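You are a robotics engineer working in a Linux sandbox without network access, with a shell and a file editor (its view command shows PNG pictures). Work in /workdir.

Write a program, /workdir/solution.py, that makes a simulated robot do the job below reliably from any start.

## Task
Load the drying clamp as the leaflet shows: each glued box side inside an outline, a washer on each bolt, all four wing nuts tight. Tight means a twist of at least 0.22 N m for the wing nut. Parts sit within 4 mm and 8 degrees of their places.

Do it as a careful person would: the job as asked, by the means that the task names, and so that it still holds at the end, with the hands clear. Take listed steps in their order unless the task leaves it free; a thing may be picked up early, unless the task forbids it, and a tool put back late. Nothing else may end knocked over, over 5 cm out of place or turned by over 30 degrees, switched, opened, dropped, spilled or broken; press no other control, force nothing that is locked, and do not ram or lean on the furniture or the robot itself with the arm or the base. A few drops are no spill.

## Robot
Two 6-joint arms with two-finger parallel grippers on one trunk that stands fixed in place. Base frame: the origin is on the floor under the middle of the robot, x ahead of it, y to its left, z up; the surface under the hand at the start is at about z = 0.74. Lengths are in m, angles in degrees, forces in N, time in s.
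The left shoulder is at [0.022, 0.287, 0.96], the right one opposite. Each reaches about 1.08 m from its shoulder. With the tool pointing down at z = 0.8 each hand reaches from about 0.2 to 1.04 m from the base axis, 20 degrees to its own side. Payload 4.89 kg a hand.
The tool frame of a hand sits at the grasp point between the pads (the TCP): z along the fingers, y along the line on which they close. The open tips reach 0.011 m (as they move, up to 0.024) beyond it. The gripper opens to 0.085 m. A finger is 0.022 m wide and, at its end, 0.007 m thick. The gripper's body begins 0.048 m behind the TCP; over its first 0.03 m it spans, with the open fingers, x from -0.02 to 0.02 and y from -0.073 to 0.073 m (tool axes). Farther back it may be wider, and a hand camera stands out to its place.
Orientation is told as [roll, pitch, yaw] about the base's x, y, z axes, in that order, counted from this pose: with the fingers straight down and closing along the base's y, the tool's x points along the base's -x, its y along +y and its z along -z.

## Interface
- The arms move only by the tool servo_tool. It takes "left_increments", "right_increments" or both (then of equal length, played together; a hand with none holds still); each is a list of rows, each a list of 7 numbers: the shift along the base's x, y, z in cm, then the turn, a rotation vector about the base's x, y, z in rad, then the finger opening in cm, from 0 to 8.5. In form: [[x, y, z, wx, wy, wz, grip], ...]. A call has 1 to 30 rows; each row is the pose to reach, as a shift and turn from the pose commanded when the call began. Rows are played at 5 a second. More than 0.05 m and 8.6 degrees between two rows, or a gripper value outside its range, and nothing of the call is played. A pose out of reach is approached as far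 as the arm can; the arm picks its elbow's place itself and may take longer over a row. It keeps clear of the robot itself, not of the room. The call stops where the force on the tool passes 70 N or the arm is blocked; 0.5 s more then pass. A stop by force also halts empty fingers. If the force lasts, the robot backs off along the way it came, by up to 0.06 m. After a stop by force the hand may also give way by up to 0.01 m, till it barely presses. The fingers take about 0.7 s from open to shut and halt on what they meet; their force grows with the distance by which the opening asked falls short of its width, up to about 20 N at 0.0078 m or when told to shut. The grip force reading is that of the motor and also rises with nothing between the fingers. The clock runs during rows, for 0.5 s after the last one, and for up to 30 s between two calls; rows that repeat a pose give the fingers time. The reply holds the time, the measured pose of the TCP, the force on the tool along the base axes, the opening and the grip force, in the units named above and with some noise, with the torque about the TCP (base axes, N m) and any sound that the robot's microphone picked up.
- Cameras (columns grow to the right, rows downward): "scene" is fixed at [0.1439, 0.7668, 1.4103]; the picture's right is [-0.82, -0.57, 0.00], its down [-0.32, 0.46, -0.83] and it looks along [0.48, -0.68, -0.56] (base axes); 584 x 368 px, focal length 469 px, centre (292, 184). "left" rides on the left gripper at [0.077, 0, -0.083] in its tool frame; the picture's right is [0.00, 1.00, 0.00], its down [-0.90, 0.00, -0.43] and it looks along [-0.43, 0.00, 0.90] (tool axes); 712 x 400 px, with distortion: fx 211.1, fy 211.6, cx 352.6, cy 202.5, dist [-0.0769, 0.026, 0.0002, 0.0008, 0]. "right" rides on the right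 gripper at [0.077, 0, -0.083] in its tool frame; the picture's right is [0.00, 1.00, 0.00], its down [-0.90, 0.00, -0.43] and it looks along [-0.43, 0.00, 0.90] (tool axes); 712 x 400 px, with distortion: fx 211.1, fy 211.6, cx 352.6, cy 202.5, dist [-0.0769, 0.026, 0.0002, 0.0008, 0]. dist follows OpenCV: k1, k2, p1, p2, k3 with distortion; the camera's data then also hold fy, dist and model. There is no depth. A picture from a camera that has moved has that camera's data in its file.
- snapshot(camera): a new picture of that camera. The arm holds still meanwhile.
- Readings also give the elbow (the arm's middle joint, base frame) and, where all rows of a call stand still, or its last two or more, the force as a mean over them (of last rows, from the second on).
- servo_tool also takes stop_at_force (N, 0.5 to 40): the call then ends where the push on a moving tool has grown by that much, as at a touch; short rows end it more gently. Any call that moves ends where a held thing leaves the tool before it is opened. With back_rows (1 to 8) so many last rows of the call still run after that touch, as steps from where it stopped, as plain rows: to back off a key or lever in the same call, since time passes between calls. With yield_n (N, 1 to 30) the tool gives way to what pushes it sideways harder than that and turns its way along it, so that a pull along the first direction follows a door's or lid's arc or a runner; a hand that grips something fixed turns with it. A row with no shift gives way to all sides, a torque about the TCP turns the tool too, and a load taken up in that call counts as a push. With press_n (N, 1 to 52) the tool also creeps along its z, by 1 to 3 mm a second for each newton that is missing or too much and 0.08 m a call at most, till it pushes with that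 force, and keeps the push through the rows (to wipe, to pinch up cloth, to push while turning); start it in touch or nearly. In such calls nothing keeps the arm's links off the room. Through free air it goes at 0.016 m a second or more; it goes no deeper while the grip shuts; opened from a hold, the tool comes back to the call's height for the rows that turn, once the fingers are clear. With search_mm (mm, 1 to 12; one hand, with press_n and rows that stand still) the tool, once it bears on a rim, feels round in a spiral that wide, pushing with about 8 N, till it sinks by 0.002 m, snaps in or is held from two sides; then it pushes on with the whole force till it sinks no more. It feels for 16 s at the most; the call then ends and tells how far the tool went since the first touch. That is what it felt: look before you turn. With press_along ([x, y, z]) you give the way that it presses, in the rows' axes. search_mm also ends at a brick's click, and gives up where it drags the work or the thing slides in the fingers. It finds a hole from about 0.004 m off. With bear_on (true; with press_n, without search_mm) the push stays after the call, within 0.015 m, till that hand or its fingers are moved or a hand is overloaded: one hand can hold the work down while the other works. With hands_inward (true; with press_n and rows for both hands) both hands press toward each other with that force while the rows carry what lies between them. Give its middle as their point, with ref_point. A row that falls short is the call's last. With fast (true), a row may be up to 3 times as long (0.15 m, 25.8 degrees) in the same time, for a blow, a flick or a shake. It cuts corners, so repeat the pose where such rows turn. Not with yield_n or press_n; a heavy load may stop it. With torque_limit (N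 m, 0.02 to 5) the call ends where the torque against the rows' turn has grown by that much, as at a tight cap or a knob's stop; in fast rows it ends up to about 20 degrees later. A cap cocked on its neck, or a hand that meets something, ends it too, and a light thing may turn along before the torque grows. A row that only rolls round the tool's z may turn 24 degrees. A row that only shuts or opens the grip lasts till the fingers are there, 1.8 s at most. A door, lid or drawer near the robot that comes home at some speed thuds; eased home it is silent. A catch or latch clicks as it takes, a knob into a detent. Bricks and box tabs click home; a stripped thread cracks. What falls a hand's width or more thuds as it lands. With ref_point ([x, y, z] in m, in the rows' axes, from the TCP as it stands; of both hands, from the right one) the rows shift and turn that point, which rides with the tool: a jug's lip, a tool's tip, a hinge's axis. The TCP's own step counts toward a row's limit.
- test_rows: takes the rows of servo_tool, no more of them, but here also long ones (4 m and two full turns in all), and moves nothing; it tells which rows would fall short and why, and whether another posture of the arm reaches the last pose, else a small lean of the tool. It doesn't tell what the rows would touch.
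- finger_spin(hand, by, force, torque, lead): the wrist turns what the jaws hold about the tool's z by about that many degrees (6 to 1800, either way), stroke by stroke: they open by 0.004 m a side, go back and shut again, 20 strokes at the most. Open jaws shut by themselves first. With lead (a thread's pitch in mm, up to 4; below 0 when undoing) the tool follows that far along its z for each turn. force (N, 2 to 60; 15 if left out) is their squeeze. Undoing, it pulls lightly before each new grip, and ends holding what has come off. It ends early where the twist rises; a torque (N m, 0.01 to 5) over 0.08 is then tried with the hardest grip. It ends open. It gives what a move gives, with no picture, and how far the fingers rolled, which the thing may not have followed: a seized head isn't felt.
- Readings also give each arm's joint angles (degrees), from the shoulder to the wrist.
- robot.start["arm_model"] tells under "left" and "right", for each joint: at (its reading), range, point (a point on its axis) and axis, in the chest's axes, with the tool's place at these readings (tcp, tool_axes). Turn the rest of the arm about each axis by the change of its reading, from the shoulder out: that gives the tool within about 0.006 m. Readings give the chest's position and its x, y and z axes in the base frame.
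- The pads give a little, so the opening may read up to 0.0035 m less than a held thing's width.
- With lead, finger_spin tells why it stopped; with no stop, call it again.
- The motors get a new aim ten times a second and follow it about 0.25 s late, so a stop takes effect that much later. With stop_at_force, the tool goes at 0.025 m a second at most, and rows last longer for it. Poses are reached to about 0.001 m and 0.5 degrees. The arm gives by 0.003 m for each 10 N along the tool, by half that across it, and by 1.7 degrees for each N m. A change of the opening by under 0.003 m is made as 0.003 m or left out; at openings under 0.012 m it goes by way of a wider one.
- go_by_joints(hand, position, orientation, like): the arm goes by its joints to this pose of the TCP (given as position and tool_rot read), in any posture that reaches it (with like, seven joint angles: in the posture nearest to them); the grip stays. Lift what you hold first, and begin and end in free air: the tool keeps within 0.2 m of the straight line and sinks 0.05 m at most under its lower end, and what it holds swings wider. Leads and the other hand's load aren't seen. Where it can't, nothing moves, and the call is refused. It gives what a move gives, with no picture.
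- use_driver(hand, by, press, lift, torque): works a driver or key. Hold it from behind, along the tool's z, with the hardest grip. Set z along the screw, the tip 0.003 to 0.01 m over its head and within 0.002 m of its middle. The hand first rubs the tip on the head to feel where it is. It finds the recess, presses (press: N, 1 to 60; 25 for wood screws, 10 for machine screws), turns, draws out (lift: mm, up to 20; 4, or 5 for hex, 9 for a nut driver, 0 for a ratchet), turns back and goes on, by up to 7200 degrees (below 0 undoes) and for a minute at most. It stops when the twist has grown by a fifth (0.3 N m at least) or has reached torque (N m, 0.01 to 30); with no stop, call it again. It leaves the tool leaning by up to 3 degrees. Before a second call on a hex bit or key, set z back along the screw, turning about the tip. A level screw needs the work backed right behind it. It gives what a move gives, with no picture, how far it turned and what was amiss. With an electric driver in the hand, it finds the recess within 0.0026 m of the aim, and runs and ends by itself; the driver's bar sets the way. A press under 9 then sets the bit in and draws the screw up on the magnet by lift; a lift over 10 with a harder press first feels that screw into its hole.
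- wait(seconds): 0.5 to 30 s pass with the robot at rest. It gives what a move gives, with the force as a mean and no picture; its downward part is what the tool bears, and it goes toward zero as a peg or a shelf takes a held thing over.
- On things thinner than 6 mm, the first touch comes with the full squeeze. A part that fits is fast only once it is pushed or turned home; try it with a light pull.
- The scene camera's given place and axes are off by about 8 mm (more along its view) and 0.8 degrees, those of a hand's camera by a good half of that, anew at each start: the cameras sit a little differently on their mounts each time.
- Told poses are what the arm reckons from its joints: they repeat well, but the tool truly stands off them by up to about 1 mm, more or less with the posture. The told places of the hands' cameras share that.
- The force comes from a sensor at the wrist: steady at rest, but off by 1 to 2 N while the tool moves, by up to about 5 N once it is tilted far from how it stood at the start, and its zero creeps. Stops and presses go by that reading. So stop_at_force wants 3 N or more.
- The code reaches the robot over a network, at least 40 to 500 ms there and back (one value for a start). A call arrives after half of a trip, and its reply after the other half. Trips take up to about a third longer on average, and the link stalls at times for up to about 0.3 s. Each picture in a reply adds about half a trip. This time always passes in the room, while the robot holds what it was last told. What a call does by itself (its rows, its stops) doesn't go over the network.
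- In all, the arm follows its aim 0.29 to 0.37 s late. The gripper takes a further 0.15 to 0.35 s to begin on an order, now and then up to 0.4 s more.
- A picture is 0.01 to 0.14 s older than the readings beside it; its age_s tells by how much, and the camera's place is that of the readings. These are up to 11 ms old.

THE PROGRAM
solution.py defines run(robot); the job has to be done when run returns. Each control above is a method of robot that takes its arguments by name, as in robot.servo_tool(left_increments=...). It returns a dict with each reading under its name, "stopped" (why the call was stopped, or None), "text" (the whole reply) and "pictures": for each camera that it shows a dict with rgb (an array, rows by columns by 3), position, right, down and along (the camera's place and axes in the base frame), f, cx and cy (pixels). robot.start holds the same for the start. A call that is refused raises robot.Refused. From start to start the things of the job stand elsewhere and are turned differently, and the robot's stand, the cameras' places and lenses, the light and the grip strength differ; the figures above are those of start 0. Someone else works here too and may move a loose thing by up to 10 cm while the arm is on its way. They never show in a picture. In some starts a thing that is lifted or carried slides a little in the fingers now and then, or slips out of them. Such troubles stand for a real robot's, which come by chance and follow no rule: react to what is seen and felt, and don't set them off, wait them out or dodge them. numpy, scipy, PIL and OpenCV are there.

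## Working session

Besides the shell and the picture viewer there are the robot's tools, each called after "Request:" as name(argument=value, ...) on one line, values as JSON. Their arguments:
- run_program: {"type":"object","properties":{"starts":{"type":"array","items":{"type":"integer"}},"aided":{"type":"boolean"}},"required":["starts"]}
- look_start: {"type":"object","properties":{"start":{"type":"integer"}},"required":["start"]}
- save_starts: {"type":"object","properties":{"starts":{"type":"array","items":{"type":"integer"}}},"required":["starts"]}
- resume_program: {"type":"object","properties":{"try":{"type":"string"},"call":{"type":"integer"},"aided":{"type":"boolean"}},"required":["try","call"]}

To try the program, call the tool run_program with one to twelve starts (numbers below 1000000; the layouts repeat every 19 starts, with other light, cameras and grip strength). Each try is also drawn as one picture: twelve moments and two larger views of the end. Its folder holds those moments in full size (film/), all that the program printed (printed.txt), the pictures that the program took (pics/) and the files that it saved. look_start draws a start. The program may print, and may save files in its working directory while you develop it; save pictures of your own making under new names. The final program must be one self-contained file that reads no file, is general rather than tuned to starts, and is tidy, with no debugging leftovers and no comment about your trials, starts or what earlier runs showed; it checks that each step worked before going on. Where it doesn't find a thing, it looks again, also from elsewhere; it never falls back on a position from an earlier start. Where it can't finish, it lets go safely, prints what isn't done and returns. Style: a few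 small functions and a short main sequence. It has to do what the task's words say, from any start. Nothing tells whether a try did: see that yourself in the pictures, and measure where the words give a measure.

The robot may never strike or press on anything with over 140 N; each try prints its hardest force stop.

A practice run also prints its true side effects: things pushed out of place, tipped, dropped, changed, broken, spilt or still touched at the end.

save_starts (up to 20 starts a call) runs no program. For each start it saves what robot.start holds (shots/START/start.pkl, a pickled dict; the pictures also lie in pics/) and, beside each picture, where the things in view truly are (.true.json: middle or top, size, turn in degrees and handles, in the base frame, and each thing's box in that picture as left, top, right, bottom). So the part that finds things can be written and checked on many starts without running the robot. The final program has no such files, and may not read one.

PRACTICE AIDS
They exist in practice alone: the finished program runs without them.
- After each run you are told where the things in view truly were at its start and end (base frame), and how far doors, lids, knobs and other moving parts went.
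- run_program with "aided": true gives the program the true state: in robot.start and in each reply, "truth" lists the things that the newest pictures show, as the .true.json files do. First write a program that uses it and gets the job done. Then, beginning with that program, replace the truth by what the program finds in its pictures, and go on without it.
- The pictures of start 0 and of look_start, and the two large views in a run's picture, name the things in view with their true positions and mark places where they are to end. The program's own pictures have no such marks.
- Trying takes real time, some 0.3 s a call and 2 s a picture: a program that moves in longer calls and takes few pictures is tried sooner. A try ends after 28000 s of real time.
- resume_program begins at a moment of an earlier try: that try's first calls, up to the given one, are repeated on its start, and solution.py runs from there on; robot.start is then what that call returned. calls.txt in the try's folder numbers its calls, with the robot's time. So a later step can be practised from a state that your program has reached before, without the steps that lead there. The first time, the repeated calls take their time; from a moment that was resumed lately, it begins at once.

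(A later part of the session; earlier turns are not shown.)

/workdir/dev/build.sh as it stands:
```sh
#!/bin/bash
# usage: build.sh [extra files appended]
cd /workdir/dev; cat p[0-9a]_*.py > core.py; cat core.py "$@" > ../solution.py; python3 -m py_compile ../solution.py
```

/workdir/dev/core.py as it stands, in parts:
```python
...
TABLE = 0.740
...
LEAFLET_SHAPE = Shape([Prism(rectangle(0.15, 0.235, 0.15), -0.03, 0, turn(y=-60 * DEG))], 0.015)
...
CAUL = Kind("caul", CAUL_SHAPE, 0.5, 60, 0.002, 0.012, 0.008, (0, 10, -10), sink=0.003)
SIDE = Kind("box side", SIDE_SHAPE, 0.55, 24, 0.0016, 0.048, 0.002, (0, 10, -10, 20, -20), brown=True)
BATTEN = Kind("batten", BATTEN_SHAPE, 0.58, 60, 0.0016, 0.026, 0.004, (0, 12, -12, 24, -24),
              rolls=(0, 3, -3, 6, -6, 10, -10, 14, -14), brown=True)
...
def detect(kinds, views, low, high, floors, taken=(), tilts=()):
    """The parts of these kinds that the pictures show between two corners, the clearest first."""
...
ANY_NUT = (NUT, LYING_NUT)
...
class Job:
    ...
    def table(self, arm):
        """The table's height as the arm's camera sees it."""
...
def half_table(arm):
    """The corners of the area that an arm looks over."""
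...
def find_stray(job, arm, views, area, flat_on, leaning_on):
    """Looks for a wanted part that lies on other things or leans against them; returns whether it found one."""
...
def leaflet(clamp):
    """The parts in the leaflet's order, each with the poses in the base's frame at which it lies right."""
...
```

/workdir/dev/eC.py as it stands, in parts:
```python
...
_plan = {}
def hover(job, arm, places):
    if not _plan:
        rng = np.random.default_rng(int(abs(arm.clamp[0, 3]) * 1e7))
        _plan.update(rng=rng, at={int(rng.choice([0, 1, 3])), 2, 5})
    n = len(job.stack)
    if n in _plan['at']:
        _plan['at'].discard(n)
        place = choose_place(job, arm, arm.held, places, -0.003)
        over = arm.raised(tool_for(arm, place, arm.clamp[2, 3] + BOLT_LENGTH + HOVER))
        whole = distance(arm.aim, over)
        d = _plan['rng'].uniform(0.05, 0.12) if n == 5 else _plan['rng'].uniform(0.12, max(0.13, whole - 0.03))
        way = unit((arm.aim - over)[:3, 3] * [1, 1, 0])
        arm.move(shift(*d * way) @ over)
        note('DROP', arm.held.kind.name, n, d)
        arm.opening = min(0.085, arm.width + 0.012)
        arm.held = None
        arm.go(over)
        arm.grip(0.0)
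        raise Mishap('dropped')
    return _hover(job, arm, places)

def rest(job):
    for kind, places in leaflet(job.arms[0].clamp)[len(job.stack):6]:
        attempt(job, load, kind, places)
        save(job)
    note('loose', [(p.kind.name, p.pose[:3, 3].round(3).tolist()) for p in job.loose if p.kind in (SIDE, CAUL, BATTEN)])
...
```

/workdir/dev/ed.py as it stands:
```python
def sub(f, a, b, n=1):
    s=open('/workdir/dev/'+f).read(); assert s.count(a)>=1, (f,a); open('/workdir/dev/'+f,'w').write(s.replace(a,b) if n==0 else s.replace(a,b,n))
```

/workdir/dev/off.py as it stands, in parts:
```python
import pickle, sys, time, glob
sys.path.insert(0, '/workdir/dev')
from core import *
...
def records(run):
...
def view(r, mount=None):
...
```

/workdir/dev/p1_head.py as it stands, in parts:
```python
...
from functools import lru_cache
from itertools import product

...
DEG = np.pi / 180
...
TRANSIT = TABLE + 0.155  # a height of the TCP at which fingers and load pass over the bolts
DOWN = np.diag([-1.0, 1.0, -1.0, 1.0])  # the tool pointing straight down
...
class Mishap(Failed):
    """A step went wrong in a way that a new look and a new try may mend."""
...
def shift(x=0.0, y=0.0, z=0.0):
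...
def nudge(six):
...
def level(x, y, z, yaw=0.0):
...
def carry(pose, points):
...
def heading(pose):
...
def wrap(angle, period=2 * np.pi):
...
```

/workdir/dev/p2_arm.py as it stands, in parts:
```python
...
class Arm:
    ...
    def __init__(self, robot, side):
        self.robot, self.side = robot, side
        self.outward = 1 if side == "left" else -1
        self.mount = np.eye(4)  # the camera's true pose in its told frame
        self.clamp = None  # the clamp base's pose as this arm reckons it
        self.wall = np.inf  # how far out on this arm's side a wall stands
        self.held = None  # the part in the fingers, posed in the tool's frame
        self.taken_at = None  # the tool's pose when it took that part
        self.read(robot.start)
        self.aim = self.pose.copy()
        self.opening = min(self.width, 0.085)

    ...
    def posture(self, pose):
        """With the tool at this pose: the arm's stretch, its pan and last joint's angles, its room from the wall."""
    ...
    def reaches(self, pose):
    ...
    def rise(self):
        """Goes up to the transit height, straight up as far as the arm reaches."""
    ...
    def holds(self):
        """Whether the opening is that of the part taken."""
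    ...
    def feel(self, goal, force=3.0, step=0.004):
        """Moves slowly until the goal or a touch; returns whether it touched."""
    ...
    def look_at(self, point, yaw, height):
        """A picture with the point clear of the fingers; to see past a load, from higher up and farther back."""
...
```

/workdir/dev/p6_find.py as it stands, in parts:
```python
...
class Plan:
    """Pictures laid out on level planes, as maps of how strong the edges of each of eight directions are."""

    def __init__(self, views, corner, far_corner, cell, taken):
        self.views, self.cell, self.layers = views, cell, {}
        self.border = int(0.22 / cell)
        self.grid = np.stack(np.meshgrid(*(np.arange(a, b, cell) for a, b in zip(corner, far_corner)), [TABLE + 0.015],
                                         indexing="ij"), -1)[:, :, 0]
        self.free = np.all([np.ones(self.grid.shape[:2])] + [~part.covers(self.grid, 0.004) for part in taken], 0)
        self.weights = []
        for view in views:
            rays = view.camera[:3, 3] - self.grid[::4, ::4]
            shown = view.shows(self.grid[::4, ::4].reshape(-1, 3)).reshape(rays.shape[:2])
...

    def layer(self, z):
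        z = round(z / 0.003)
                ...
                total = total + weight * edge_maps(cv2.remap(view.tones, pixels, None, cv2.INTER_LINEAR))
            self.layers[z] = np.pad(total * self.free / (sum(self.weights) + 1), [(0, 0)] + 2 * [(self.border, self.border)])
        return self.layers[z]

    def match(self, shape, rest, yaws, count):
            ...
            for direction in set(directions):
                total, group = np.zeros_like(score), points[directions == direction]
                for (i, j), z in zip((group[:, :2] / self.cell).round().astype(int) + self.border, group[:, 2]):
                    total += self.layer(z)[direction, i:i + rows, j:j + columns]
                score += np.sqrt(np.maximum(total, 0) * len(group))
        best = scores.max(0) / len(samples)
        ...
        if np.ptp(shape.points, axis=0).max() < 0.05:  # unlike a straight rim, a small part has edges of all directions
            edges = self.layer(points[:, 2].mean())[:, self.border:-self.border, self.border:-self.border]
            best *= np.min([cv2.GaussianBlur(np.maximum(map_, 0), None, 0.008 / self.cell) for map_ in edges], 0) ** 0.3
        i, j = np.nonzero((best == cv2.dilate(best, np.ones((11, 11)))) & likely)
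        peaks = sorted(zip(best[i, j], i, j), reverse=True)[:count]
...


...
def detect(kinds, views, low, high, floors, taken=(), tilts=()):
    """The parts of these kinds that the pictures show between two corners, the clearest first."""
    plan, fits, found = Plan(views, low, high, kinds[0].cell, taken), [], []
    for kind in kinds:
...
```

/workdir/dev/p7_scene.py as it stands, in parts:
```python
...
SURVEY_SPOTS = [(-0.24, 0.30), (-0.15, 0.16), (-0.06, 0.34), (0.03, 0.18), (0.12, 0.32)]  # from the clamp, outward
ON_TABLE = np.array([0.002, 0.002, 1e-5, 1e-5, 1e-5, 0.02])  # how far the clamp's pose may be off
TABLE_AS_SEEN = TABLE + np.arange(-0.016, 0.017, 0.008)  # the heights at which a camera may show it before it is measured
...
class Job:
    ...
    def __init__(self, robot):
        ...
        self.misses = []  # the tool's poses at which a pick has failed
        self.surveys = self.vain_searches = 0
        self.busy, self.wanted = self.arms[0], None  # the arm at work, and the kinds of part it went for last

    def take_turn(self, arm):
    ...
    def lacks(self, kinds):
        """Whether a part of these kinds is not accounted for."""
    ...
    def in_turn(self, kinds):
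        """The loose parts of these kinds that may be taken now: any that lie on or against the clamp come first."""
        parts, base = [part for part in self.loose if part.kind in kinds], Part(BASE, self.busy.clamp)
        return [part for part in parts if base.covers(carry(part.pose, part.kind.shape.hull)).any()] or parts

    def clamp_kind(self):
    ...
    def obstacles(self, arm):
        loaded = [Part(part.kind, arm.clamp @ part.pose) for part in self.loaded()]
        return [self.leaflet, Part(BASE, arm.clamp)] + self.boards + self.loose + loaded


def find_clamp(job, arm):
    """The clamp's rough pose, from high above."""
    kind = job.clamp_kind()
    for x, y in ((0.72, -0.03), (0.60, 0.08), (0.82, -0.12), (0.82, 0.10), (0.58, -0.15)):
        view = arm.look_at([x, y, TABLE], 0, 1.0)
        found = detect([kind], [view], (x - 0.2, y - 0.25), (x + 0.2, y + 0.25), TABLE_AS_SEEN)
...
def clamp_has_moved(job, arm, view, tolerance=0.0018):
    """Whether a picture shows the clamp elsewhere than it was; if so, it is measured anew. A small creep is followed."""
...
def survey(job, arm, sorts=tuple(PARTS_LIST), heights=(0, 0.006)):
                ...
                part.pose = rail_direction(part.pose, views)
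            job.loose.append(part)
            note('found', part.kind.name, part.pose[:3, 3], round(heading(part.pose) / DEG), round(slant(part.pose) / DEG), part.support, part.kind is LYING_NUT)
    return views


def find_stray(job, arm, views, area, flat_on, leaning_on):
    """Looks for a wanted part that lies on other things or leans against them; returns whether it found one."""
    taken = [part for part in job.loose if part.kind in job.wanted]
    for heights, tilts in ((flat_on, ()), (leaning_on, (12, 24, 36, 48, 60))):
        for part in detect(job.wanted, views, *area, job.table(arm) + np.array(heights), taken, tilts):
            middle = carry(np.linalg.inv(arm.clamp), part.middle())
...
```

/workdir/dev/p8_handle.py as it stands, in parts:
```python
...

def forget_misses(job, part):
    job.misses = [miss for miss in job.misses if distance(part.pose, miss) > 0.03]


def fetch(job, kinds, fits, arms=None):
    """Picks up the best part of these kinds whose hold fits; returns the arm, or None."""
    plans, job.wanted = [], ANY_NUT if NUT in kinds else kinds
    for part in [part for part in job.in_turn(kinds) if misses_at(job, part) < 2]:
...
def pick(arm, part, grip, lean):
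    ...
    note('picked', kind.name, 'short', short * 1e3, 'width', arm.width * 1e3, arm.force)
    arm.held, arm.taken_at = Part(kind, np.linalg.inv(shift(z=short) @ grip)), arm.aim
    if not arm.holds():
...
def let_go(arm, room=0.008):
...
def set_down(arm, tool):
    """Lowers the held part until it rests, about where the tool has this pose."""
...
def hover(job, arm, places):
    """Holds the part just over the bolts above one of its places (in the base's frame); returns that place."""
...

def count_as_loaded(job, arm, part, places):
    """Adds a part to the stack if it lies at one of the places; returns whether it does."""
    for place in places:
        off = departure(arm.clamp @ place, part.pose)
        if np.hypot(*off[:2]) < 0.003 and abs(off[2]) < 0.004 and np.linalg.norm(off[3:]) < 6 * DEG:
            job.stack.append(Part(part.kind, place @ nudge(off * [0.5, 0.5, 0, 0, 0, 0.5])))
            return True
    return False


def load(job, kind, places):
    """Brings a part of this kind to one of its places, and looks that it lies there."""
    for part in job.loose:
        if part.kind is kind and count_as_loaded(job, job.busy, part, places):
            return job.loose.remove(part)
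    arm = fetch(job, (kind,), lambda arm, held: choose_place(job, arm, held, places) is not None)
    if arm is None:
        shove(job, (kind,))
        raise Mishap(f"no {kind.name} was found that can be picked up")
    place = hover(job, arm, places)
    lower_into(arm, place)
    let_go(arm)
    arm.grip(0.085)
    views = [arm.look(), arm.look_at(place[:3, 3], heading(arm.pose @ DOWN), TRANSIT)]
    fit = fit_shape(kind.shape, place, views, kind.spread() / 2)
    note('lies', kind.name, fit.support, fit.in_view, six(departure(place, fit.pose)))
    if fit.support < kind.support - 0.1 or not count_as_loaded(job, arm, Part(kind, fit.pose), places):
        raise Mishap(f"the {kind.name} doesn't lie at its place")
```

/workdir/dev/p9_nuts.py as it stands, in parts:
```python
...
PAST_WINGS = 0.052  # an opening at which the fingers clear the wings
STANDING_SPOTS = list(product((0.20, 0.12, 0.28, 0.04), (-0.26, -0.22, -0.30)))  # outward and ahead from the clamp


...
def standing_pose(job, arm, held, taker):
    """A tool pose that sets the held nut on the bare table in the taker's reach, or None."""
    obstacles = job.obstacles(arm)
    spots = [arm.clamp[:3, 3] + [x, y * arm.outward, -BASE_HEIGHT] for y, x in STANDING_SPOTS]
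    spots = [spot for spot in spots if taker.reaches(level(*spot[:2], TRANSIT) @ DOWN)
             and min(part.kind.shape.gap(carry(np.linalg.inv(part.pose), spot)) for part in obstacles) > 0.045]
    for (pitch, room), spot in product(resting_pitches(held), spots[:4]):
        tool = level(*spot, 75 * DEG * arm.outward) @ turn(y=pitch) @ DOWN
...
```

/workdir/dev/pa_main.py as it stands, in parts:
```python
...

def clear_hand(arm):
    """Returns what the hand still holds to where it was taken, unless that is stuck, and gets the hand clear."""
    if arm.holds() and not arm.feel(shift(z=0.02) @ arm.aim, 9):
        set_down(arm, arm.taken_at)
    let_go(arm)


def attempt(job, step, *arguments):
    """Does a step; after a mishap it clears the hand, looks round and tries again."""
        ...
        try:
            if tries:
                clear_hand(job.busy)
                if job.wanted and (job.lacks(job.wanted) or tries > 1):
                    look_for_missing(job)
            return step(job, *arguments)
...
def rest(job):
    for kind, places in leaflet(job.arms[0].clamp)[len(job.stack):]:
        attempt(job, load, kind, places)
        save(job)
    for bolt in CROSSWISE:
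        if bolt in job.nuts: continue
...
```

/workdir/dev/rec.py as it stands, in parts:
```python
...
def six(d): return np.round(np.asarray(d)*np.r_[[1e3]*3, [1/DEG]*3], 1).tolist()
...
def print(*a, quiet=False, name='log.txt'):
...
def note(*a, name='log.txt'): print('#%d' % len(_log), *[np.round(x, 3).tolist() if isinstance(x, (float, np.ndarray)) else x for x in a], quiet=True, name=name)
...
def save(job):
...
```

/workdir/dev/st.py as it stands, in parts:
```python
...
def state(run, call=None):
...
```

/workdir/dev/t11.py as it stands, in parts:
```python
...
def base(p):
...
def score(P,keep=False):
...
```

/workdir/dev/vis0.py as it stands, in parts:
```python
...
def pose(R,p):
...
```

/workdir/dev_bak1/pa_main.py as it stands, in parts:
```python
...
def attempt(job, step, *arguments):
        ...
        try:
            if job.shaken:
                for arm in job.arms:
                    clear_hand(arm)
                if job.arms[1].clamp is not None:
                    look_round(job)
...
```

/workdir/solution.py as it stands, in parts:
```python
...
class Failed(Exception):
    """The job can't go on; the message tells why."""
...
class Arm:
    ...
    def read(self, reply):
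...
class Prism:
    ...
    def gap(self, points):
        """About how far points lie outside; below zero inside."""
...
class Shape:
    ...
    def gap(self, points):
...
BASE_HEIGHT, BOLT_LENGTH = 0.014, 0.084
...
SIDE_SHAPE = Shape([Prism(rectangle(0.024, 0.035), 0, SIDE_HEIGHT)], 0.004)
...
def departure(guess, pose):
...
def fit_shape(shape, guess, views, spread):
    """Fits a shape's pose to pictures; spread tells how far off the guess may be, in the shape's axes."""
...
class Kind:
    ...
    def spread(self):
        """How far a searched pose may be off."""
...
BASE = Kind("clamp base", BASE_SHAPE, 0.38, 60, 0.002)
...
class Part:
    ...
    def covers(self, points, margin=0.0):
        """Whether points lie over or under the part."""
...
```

```bash
cd /workdir/dev; cat > t66.py <<'E'
from st import *
import sys, resource
cv2.setNumThreads(1)
core.note = lambda *a: print('   ', *[np.round(x, 2) if isinstance(x, (float, np.ndarray)) else x for x in a])
run, i = sys.argv[1], int(sys.argv[2]); kinds = dict(caul=(CAUL,), nut=ANY_NUT, side=(SIDE,), batten=(BATTEN,))[sys.argv[3]]
R = records(run)[i-5:i]
job = state(run); arm = job.arms[R[0]['side'] == 'right']; job.busy = arm; job.wanted = kinds
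job.loose = [p for p in job.loose if p.kind not in kinds]
views = [view(r) for r in R]
for v in views: v.screens.append((LEAFLET_SHAPE, job.leaflet.pose))
t0 = time.time()
for p in detect(kinds, views, *half_table(arm), job.table(arm) + np.arange(0, .025, .006)): job.loose.append(p); print('  ', p.pose[:3, 3].round(4), round(p.support, 3))
print('survey t %.0f' % (time.time() - t0), 'MB', resource.getrusage(0).ru_maxrss // 1024); t0 = time.time()
ok = find_stray(job, arm, views, half_table(arm), np.arange(0, .025, .006), [.003])
print(run, ok, 't %.0f' % (time.time() - t0), 'MB', resource.getrusage(0).ru_maxrss // 1024)
E
(python3 t66.py 023_start25 74 caul > /tmp/a0.txt 2>&1 & python3 t66.py 023_start25 74 nut > /tmp/a1.txt 2>&1; wait); cat /tmp/a0.txt /tmp/a1.txt | cut -c1-150
```

```text
   [0.5878 0.278  0.7454] 0.857
survey t 11 MB 252
    stray caul [  0.98 -93.1   50.26] 40.83 0.83 5 5
023_start25 True t 67 MB 746
   [0.6809 0.1194 0.7455] 0.645
   [0.633  0.0644 0.7455] 0.606
   [0.5707 0.1242 0.7459] 0.599
survey t 24 MB 634
    stray wing nut [-101.04 -170.93   -0.48] 28.96 0.42 5 5
023_start25 False t 49 MB 645
```

```bash
cd /workdir/dev; cat > /tmp/e2.py <<'E'
from ed import sub
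sub('p6_find.py', '''    """Pictures laid out on level planes, as maps of how strong the edges of each of eight directions are."""

    def __init__(self, views, corner, far_corner, cell, taken):
        self.views, self.cell, self.layers = views, cell, {}
        self.border = int(0.22 / cell)
        self.grid = np.stack(np.meshgrid(*(np.arange(a, b, cell) for a, b in zip(corner, far_corner)), [TABLE + 0.015],
                                         indexing="ij"), -1)[:, :, 0]
''', '''    """Pictures laid out on level planes, as maps of how strong the edges of each of eight directions are, in percent."""

    def __init__(self, views, corner, far_corner, kinds, taken):
        self.views, self.cell, self.layers = views, kinds[0].cell, {}
        self.border = 2 + int(max(np.linalg.norm(kind.shape.hull, axis=1).max() for kind in kinds) / self.cell)
        axes = [np.arange(a, b, self.cell) for a, b in zip(corner, far_corner)]
        self.grid = np.stack(np.meshgrid(*axes, [TABLE + 0.015], indexing="ij"), -1)[:, :, 0]
''')
sub('p6_find.py', '''            self.layers[z] = np.pad(total * self.free / (sum(self.weights) + 1), [(0, 0)] + 2 * [(self.border, self.border)])
''', '''            percent = np.int16(np.round(100 * total * self.free / (sum(self.weights) + 1)))
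            self.layers[z] = np.pad(percent, [(0, 0)] + 2 * [(self.border, self.border)])
''')
sub('p6_find.py', "total, group = np.zeros_like(score), points[directions == direction]", "total, group = np.zeros(score.shape, np.int16), points[directions == direction]")
sub('p6_find.py', "score += np.sqrt(np.maximum(total, 0) * len(group))", "score += np.sqrt(np.maximum(total, 0) * np.float32(len(group) / 100))")
sub('p6_find.py', '''            edges = self.layer(points[:, 2].mean())[:, self.border:-self.border, self.border:-self.border]
            best *= np.min([cv2.GaussianBlur(np.maximum(map_, 0), None, 0.008 / self.cell) for map_ in edges], 0) ** 0.3
''', '''            maps = self.layer(points[:, 2].mean())[:, self.border:-self.border, self.border:-self.border].clip(0)
            best *= np.min([cv2.GaussianBlur(np.float32(edges / 100), None, 0.008 / self.cell) for edges in maps], 0) ** 0.3
''')
sub('p6_find.py', "Plan(views, low, high, kinds[0].cell, taken)", "Plan(views, low, high, kinds, taken)")
E
PYTHONPATH=. python3 /tmp/e2.py; ./build.sh rec.py eC.py; (python3 t66.py 023_start25 74 caul > /tmp/a0.txt 2>&1 & python3 t66.py 023_start25 74 nut > /tmp/a1.txt 2>&1; wait); cat /tmp/a0.txt /tmp/a1.txt | cut -c1-150; cat t47.py | head -40
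```

```text
   [0.5878 0.278  0.7454] 0.857
survey t 10 MB 214
    stray caul [  0.98 -93.1   50.26] 40.82 0.83 5 5
023_start25 True t 50 MB 371
   [0.6809 0.1194 0.7455] 0.645
   [0.633  0.0644 0.7455] 0.606
   [0.5707 0.1242 0.7459] 0.599
survey t 20 MB 328
    stray wing nut [-101.04 -170.93   -0.48] 28.96 0.42 5 5
023_start25 False t 42 MB 328
from st import *
import copy
for run in sys.argv[1:]:
  job=state(run,states(run)[0]); R=records(run)
  for side in ('left','right'):
    idx=[i for i,r in enumerate(R) if r['tag'].endswith('survey') and r['side']==side]
    arm=job.arms[side=='right']; centre=arm.clamp[:3,3]
    V=[view(R[i]) for i in idx[:5]]
    for v in V: v.screens.append((LEAFLET_SHAPE, job.leaflet.pose))
    low, high = np.sort(centre[:2] + np.array([[-0.38, -0.08], [0.30, 0.58]]) * [1, arm.outward], 0)
    taken=[Part(BASE,arm.clamp),job.leaflet]; line=run[-2:]+side[0]
    for kinds in PARTS_LIST:
        old=[k.support for k in kinds]
        for k in kinds: k.support-=.15
        F=detect(kinds,V,low,high,job.table(arm)+np.array([0,.006]),taken)
        for k,o in zip(kinds,old): k.support=o
        taken+=[p for p in F if p.support>p.kind.support]
        line+=' | %s %s'%(kinds[0].name[:4],' '.join('%.0f'%(100*(p.support-p.kind.support)) for p in F))
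    print(line,flush=True)
```

```bash
cd /workdir/dev; cp -r /workdir/dev /workdir/dev_bak6; cat > /tmp/e3.py <<'E'
from ed import sub
sub('p7_scene.py', '''        self.surveys = self.vain_searches = 0
''', '''        self.surveys = self.vain_searches = 0
        self.shaken = False  # whether a part has fallen since the stack was last looked at
''')
sub('p7_scene.py', '''        parts, base = [part for part in self.loose if part.kind in kinds], Part(BASE, self.busy.clamp)
        return [part for part in parts if base.covers(carry(part.pose, part.kind.shape.hull)).any()] or parts
''', '''        parts = [part for part in self.loose if part.kind in kinds]
        return [part for part in parts if self.on_clamp(part)] or parts

    def on_clamp(self, part):
        return Part(BASE, self.busy.clamp).covers(carry(part.pose, part.kind.shape.hull)).any()
''')
sub('p7_scene.py', '''        return [self.leaflet, Part(BASE, arm.clamp)] + self.boards + self.loose + loaded
''', '''        return [self.leaflet, Part(BASE, arm.clamp)] + self.boards + self.loose + loaded

    def bare_spots(self, arm, room):
        """Points on the table, before the clamp, with this much room round them."""
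        spots = np.array([arm.clamp[:3, 3] + [x, y * arm.outward, -BASE_HEIGHT] for y, x in BARE_SPOTS])
        gaps = [part.kind.shape.gap(carry(np.linalg.inv(part.pose), spots)) for part in self.obstacles(arm)]
        return spots[np.min(gaps, 0) > room]
''')
sub('p7_scene.py', "ON_TABLE = np", "BARE_SPOTS = list(product((0.20, 0.12, 0.28, 0.04), (-0.26, -0.22, -0.30)))  # outward and ahead from the clamp\nON_TABLE = np")
sub('p9_nuts.py', "STANDING_SPOTS = list(product((0.20, 0.12, 0.28, 0.04), (-0.26, -0.22, -0.30)))  # outward and ahead from the clamp\n", "")
sub('p9_nuts.py', '''    obstacles = job.obstacles(arm)
    spots = [arm.clamp[:3, 3] + [x, y * arm.outward, -BASE_HEIGHT] for y, x in STANDING_SPOTS]
    spots = [spot for spot in spots if taker.reaches(level(*spot[:2], TRANSIT) @ DOWN)
             and min(part.kind.shape.gap(carry(np.linalg.inv(part.pose), spot)) for part in obstacles) > 0.045]
''', '''    obstacles = job.obstacles(arm)
    spots = [spot for spot in job.bare_spots(arm, 0.045) if taker.reaches(level(*spot[:2], TRANSIT) @ DOWN)]
''')
sub('p7_scene.py', '''    """Looks for a wanted part that lies on other things or leans against them; returns whether it found one."""
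    taken = [part for part in job.loose if part.kind in job.wanted]
    for heights, tilts in ((flat_on, ()), (leaning_on, (12, 24, 36, 48, 60))):
''', '''    """Looks for wanted parts that lie on other things or lean against them; returns whether all are found."""
    for heights, tilts in ((flat_on, ()), (leaning_on, (12, 24, 36, 48, 60))):
        taken = [part for part in job.loose if part.kind in job.wanted]
''')
sub('p7_scene.py', '''                job.loose.append(part)
                return True
    return False
''', '''                job.loose.append(part)
            if not job.lacks(job.wanted):
                return True
    return False
''')
sub('p2_arm.py', "self.taken_at = None  # the tool's pose when it took that part", "self.put_back = None  # the tool's pose at which that part can be set down again")
sub('p8_handle.py', "arm.held, arm.taken_at = ", "arm.held, arm.put_back = ")
sub('p8_handle.py', '''    forget_misses(job, part)
    arm.rise()
    return arm
''', '''    forget_misses(job, part)
    spots = job.bare_spots(arm, np.linalg.norm(part.kind.shape.hull, axis=1).max() + 0.01)
    if job.on_clamp(part) and len(spots):
        arm.put_back = level(*spots[0], heading(part.pose)) @ np.linalg.inv(arm.held.pose)
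    arm.rise()
    return arm
''')
sub('p8_handle.py', '''def count_as_loaded(job, arm, part, places):
    """Adds a part to the stack if it lies at one of the places; returns whether it does."""
    for place in places:
        off = departure(arm.clamp @ place, part.pose)
        if np.hypot(*off[:2]) < 0.003 and abs(off[2]) < 0.004 and np.linalg.norm(off[3:]) < 6 * DEG:
            job.stack.append(Part(part.kind, place @ nudge(off * [0.5, 0.5, 0, 0, 0, 0.5])))
            return True
    return False


def load(job, kind, places):
    """Brings a part of this kind to one of its places, and looks that it lies there."""
    for part in job.loose:
        if part.kind is kind and count_as_loaded(job, job.busy, part, places):
            return job.loose.remove(part)
''', '''def count_as_loaded(job, arm, part, places):
    """Adds a part to the stack if it lies at one of the places; returns whether it does."""
    for place in places:
        off = departure(arm.clamp @ place, part.pose)
        if np.hypot(*off[:2]) < 0.003 and abs(off[2]) < 0.004 and np.linalg.norm(off[3:]) < 6 * DEG:
            job.stack.append(Part(part.kind, place @ nudge(off * [0.5, 0.5, 0, 0, 0, 0.5])))
            return True
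    return False


def check_sides(job, arm):
    """Looks past the load whether a falling part has knocked the box sides that lie uncovered."""
    sides, job.shaken = list(takewhile(lambda part: part.kind is SIDE, job.stack[::-1])), False
    if sides:
        view = arm.look_at(arm.clamp[:3, 3], heading(arm.clamp) + wrap(arm.posture(arm.pose).pan - heading(arm.clamp), np.pi), TRANSIT)
        clamp_has_moved(job, arm, view)
        for side in sides:
            fit = fit_shape(SIDE_SHAPE, arm.clamp @ side.pose, [view], SIDE.spread() * [1, 1, 0.2, 0.1, 0.1, 1])
            off = departure(arm.clamp @ side.pose, fit.pose)
            note('side?', fit.support, fit.in_view, six(off))
            if fit.support < SIDE.support - 0.1 or np.hypot(*off[:2]) > 0.0025 or abs(off[5]) > 5 * DEG:
                job.stack.remove(side)
    if any(side not in job.stack for side in sides):
        job.wanted = (SIDE,)
        raise Mishap("a box side has been knocked out of its outline")


def load(job, kind, places):
    """Brings a part of this kind to one of its places, and looks that it lies there."""
    for part in job.loose:
        if part.kind is kind and count_as_loaded(job, job.busy, part, places):
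            return job.loose.remove(part)
''')
sub('p8_handle.py', '''    place = hover(job, arm, places)
    lower_into''', '''    if job.shaken:
        check_sides(job, arm)
    place = hover(job, arm, places)
    lower_into''')
sub('p1_head.py', "from itertools import product", "from itertools import product, takewhile")
sub('pa_main.py', '''def clear_hand(arm):
    """Returns what the hand still holds to where it was taken, unless that is stuck, and gets the hand clear."""
    if arm.holds() and not arm.feel(shift(z=0.02) @ arm.aim, 9):
        set_down(arm, arm.taken_at)
    let_go(arm)
''', '''def load_next(job):
    """Loads the first part of the leaflet whose place is still free."""
    for kind, places in leaflet(job.arms[0].clamp):
        if not any(part.kind is kind and np.linalg.norm((part.pose - places[0])[:3, 3]) < 0.004 for part in job.stack):
            return load(job, kind, places)


def clear_hand(arm):
    """Puts back what the hand still holds, unless that is stuck, and gets the hand clear."""
    if arm.holds() and not arm.feel(shift(z=0.02) @ arm.aim, 9):
        set_down(arm, arm.put_back)
    let_go(arm)
''')
sub('pa_main.py', '''            if tries:
                clear_hand(job.busy)
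''', '''            if tries:
                job.shaken |= job.busy.held is not None and not job.busy.holds()
                clear_hand(job.busy)
''')
sub('pa_main.py', '''    for kind, places in leaflet(job.arms[0].clamp)[len(job.stack):]:
        attempt(job, load, kind, places)
        save(job)
''', '''    while len(job.stack) < len(leaflet(job.arms[0].clamp)):
        attempt(job, load_next)
        save(job)
''')
E
PYTHONPATH=. python3 /tmp/e3.py; grep -n "taken_at" *.py | head; ./build.sh rec.py eP.py; python3 lint.py ../solution.py | grep -v "unused local"
```

```text
core.py:104:        self.taken_at = None  # the tool's pose when it took that part
core.py:1093:    arm.held, arm.taken_at = Part(kind, np.linalg.inv(shift(z=short) @ grip)), arm.aim
core.py:1495:        set_down(arm, arm.taken_at)
undefined self in top 672
undefined STATE in restore 1653
unused globals ['BRIGHT_LINE', 'DARK_LINE', '_look', 'restore', 'show', 'tool']
long lines [929, 960, 1065, 1088, 1149, 1165, 1250, 1329, 1334, 1357, 1373, 1613, 1627, 1639, 1647, 1652, 1674]
```

```bash
cd /workdir/dev; cat > /tmp/e4.py <<'E'
from ed import sub
sub('p8_handle.py', '''        view = arm.look_at(arm.clamp[:3, 3], heading(arm.clamp) + wrap(arm.posture(arm.pose).pan - heading(arm.clamp), np.pi), TRANSIT)
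''', '''        pan = arm.posture(arm.clamp @ DOWN).pan
        view = arm.look_at(arm.clamp[:3, 3], pan + wrap(heading(arm.clamp) + np.pi / 2 - pan, np.pi), TRANSIT)
''')
sub('eC.py', "        arm.held = None\n", "")
sub('eC.py', "at={int(rng.choice([0, 1, 3])), 2, 5})", "at={int(rng.choice([1, 4])), 5}, knock=rng.random() < .5)")
sub('eC.py', "d = _plan['rng'].uniform(0.05, 0.12) if n == 5 else _plan['rng'].uniform(0.12, max(0.13, whole - 0.03))", "d = _plan['rng'].uniform(0.06, 0.11) if n == 5 else _plan['rng'].uniform(0.03, 0.12)")
s = open('eC.py').read()
s = s[:s.index('def rest(job)')] + '''_load = load
def load(job, kind, places):
    if len(job.stack) == 4 and _plan.get('knock') and 4 not in _plan['at']:
        _load(job, kind, [shift(0.004, 0.007) @ p for p in places])
        _plan['knock'] = False
        job.stack[-1].pose = shift(-0.004, -0.007) @ job.stack[-1].pose
        return note('KNOCKED')
    return _load(job, kind, places)

def rest(job):
    while len(job.stack) < 6:
        attempt(job, load_next)
        save(job)
    note('loose', [(p.kind.name, p.pose[:3, 3].round(3).tolist()) for p in job.loose if p.kind in (SIDE, CAUL, BATTEN)])
_missing = look_for_missing
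def look_for_missing(job):
    _missing(job)
    if job.vain_searches or job.surveys > 12: raise Failed('vain')
'''
open('eC.py', 'w').write(s)
E
PYTHONPATH=. python3 /tmp/e4.py; ./build.sh rec.py eC.py; python3 lint.py ../solution.py | grep -v "unused local" | cut -c1-100; (python3 t47.py 021_start61 021_start62 021_start63 021_start64 > /tmp/a0.txt & python3 t47.py 021_start65 021_start69 021_start77 021_start79 > /tmp/a1.txt; wait); cat /tmp/a0.txt /tmp/a1.txt
```

```text
undefined self in top 672
undefined STATE in restore 1654
unused globals ['BRIGHT_LINE', 'DARK_LINE', '_look', 'restore', 'show', 'tool']
long lines [929, 960, 1065, 1088, 1149, 1165, 1330, 1335, 1358, 1374, 1614, 1628, 1640, 1648, 1653]
61l | caul 28 22 | batt 18 16 | box   | wash  | wing 17 7 4 -10
61r | caul 26 | batt  | box  25 23 21 21 16 15 -14 | wash 26 20 17 17 | wing -5 -10 -12 -15
62l | caul 33 32 -3 -9 | batt 25 24 | box   | wash -13 -14 | wing 21 20 19 9 -9
62r | caul 13 -14 | batt  | box  39 33 31 27 26 19 | wash 19 18 17 14 | wing -8 -10 -11 -11 -10 -15
63l | caul 36 32 -9 | batt 27 27 | box   | wash -14 -14 | wing 21 21 17 18 -13
63r | caul 27 | batt  | box  24 21 17 15 15 12 | wash 21 21 16 14 | wing -8 -14
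64l | caul 30 30 | batt 23 23 | box   | wash  | wing 20 17 15 13 -13 -14
64r | caul 33 -12 | batt  | box  32 31 28 24 23 17 | wash 24 22 19 17 | wing -11 -11 -12 -10 -10 -14
65l | caul 33 31 -12 | batt 20 18 | box   | wash  | wing 27 16 15 15
65r | caul 23 | batt  | box  26 25 15 12 7 5 | wash 18 15 15 14 | wing -13 -14
69l | caul 32 32 | batt 24 18 | box   | wash -14 | wing 22 18 16 15 -12 -13
69r | caul 30 -11 | batt  | box  31 28 27 26 26 19 -11 | wash 26 23 20 18 | wing -13 -12 -13 -14
77l | caul 34 33 -12 | batt 26 19 | box   | wash  | wing 19 18 13 6
77r | caul 34 -10 | batt  | box  31 28 28 27 24 21 | wash 27 24 21 18 | wing -5 -7 -11 -12 -13 -13 -13 -15 -15
79l | caul 29 28 -8 | batt 19 13 | box   | wash  | wing 16 14 13 13 -14
79r | caul 23 | batt  | box  23 19 17 12 10 7 | wash 20 19 16 14 | wing -15
```

```bash
cd /workdir; grep "found wing" runs/021_start61/log.txt | head -8 | cut -c1-80; mkdir -p /tmp/old && cp dev_bak6/{core,off,st,t47}.py /tmp/old/ 2>/dev/null; cat dev_bak5/p[0-9a]_*.py > /tmp/old/core.py; sed -i "s#/workdir/dev'#/tmp/old'#" /tmp/old/off.py; cd /tmp/old; python3 t47.py 021_start61
```

```text
#15 found wing nut [0.629, 0.124, 0.739] -156 28 0.594 True
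#15 found wing nut [0.586, 0.141, 0.746] 80 1 0.494 True
#15 found wing nut [0.559, 0.218, 0.746] 90 2 0.455 False
#115 found wing nut [0.629, 0.124, 0.74] -155 27 0.586 True
#115 found wing nut [0.559, 0.218, 0.746] 90 0 0.513 False
#115 found wing nut [0.585, 0.142, 0.747] 81 0 0.494 True
#153 found wing nut [0.63, 0.125, 0.74] -164 1 0.528 True
#179 found wing nut [0.538, 0.161, 0.746] 124 4 0.63 True
61l | caul 28 22 | batt 18 16 | box   | wash  | wing 17 7 4 -10
61r | caul 26 | batt  | box  25 23 21 21 16 15 -14 | wash 26 20 17 17 | wing -5 -10 -12 -15
```

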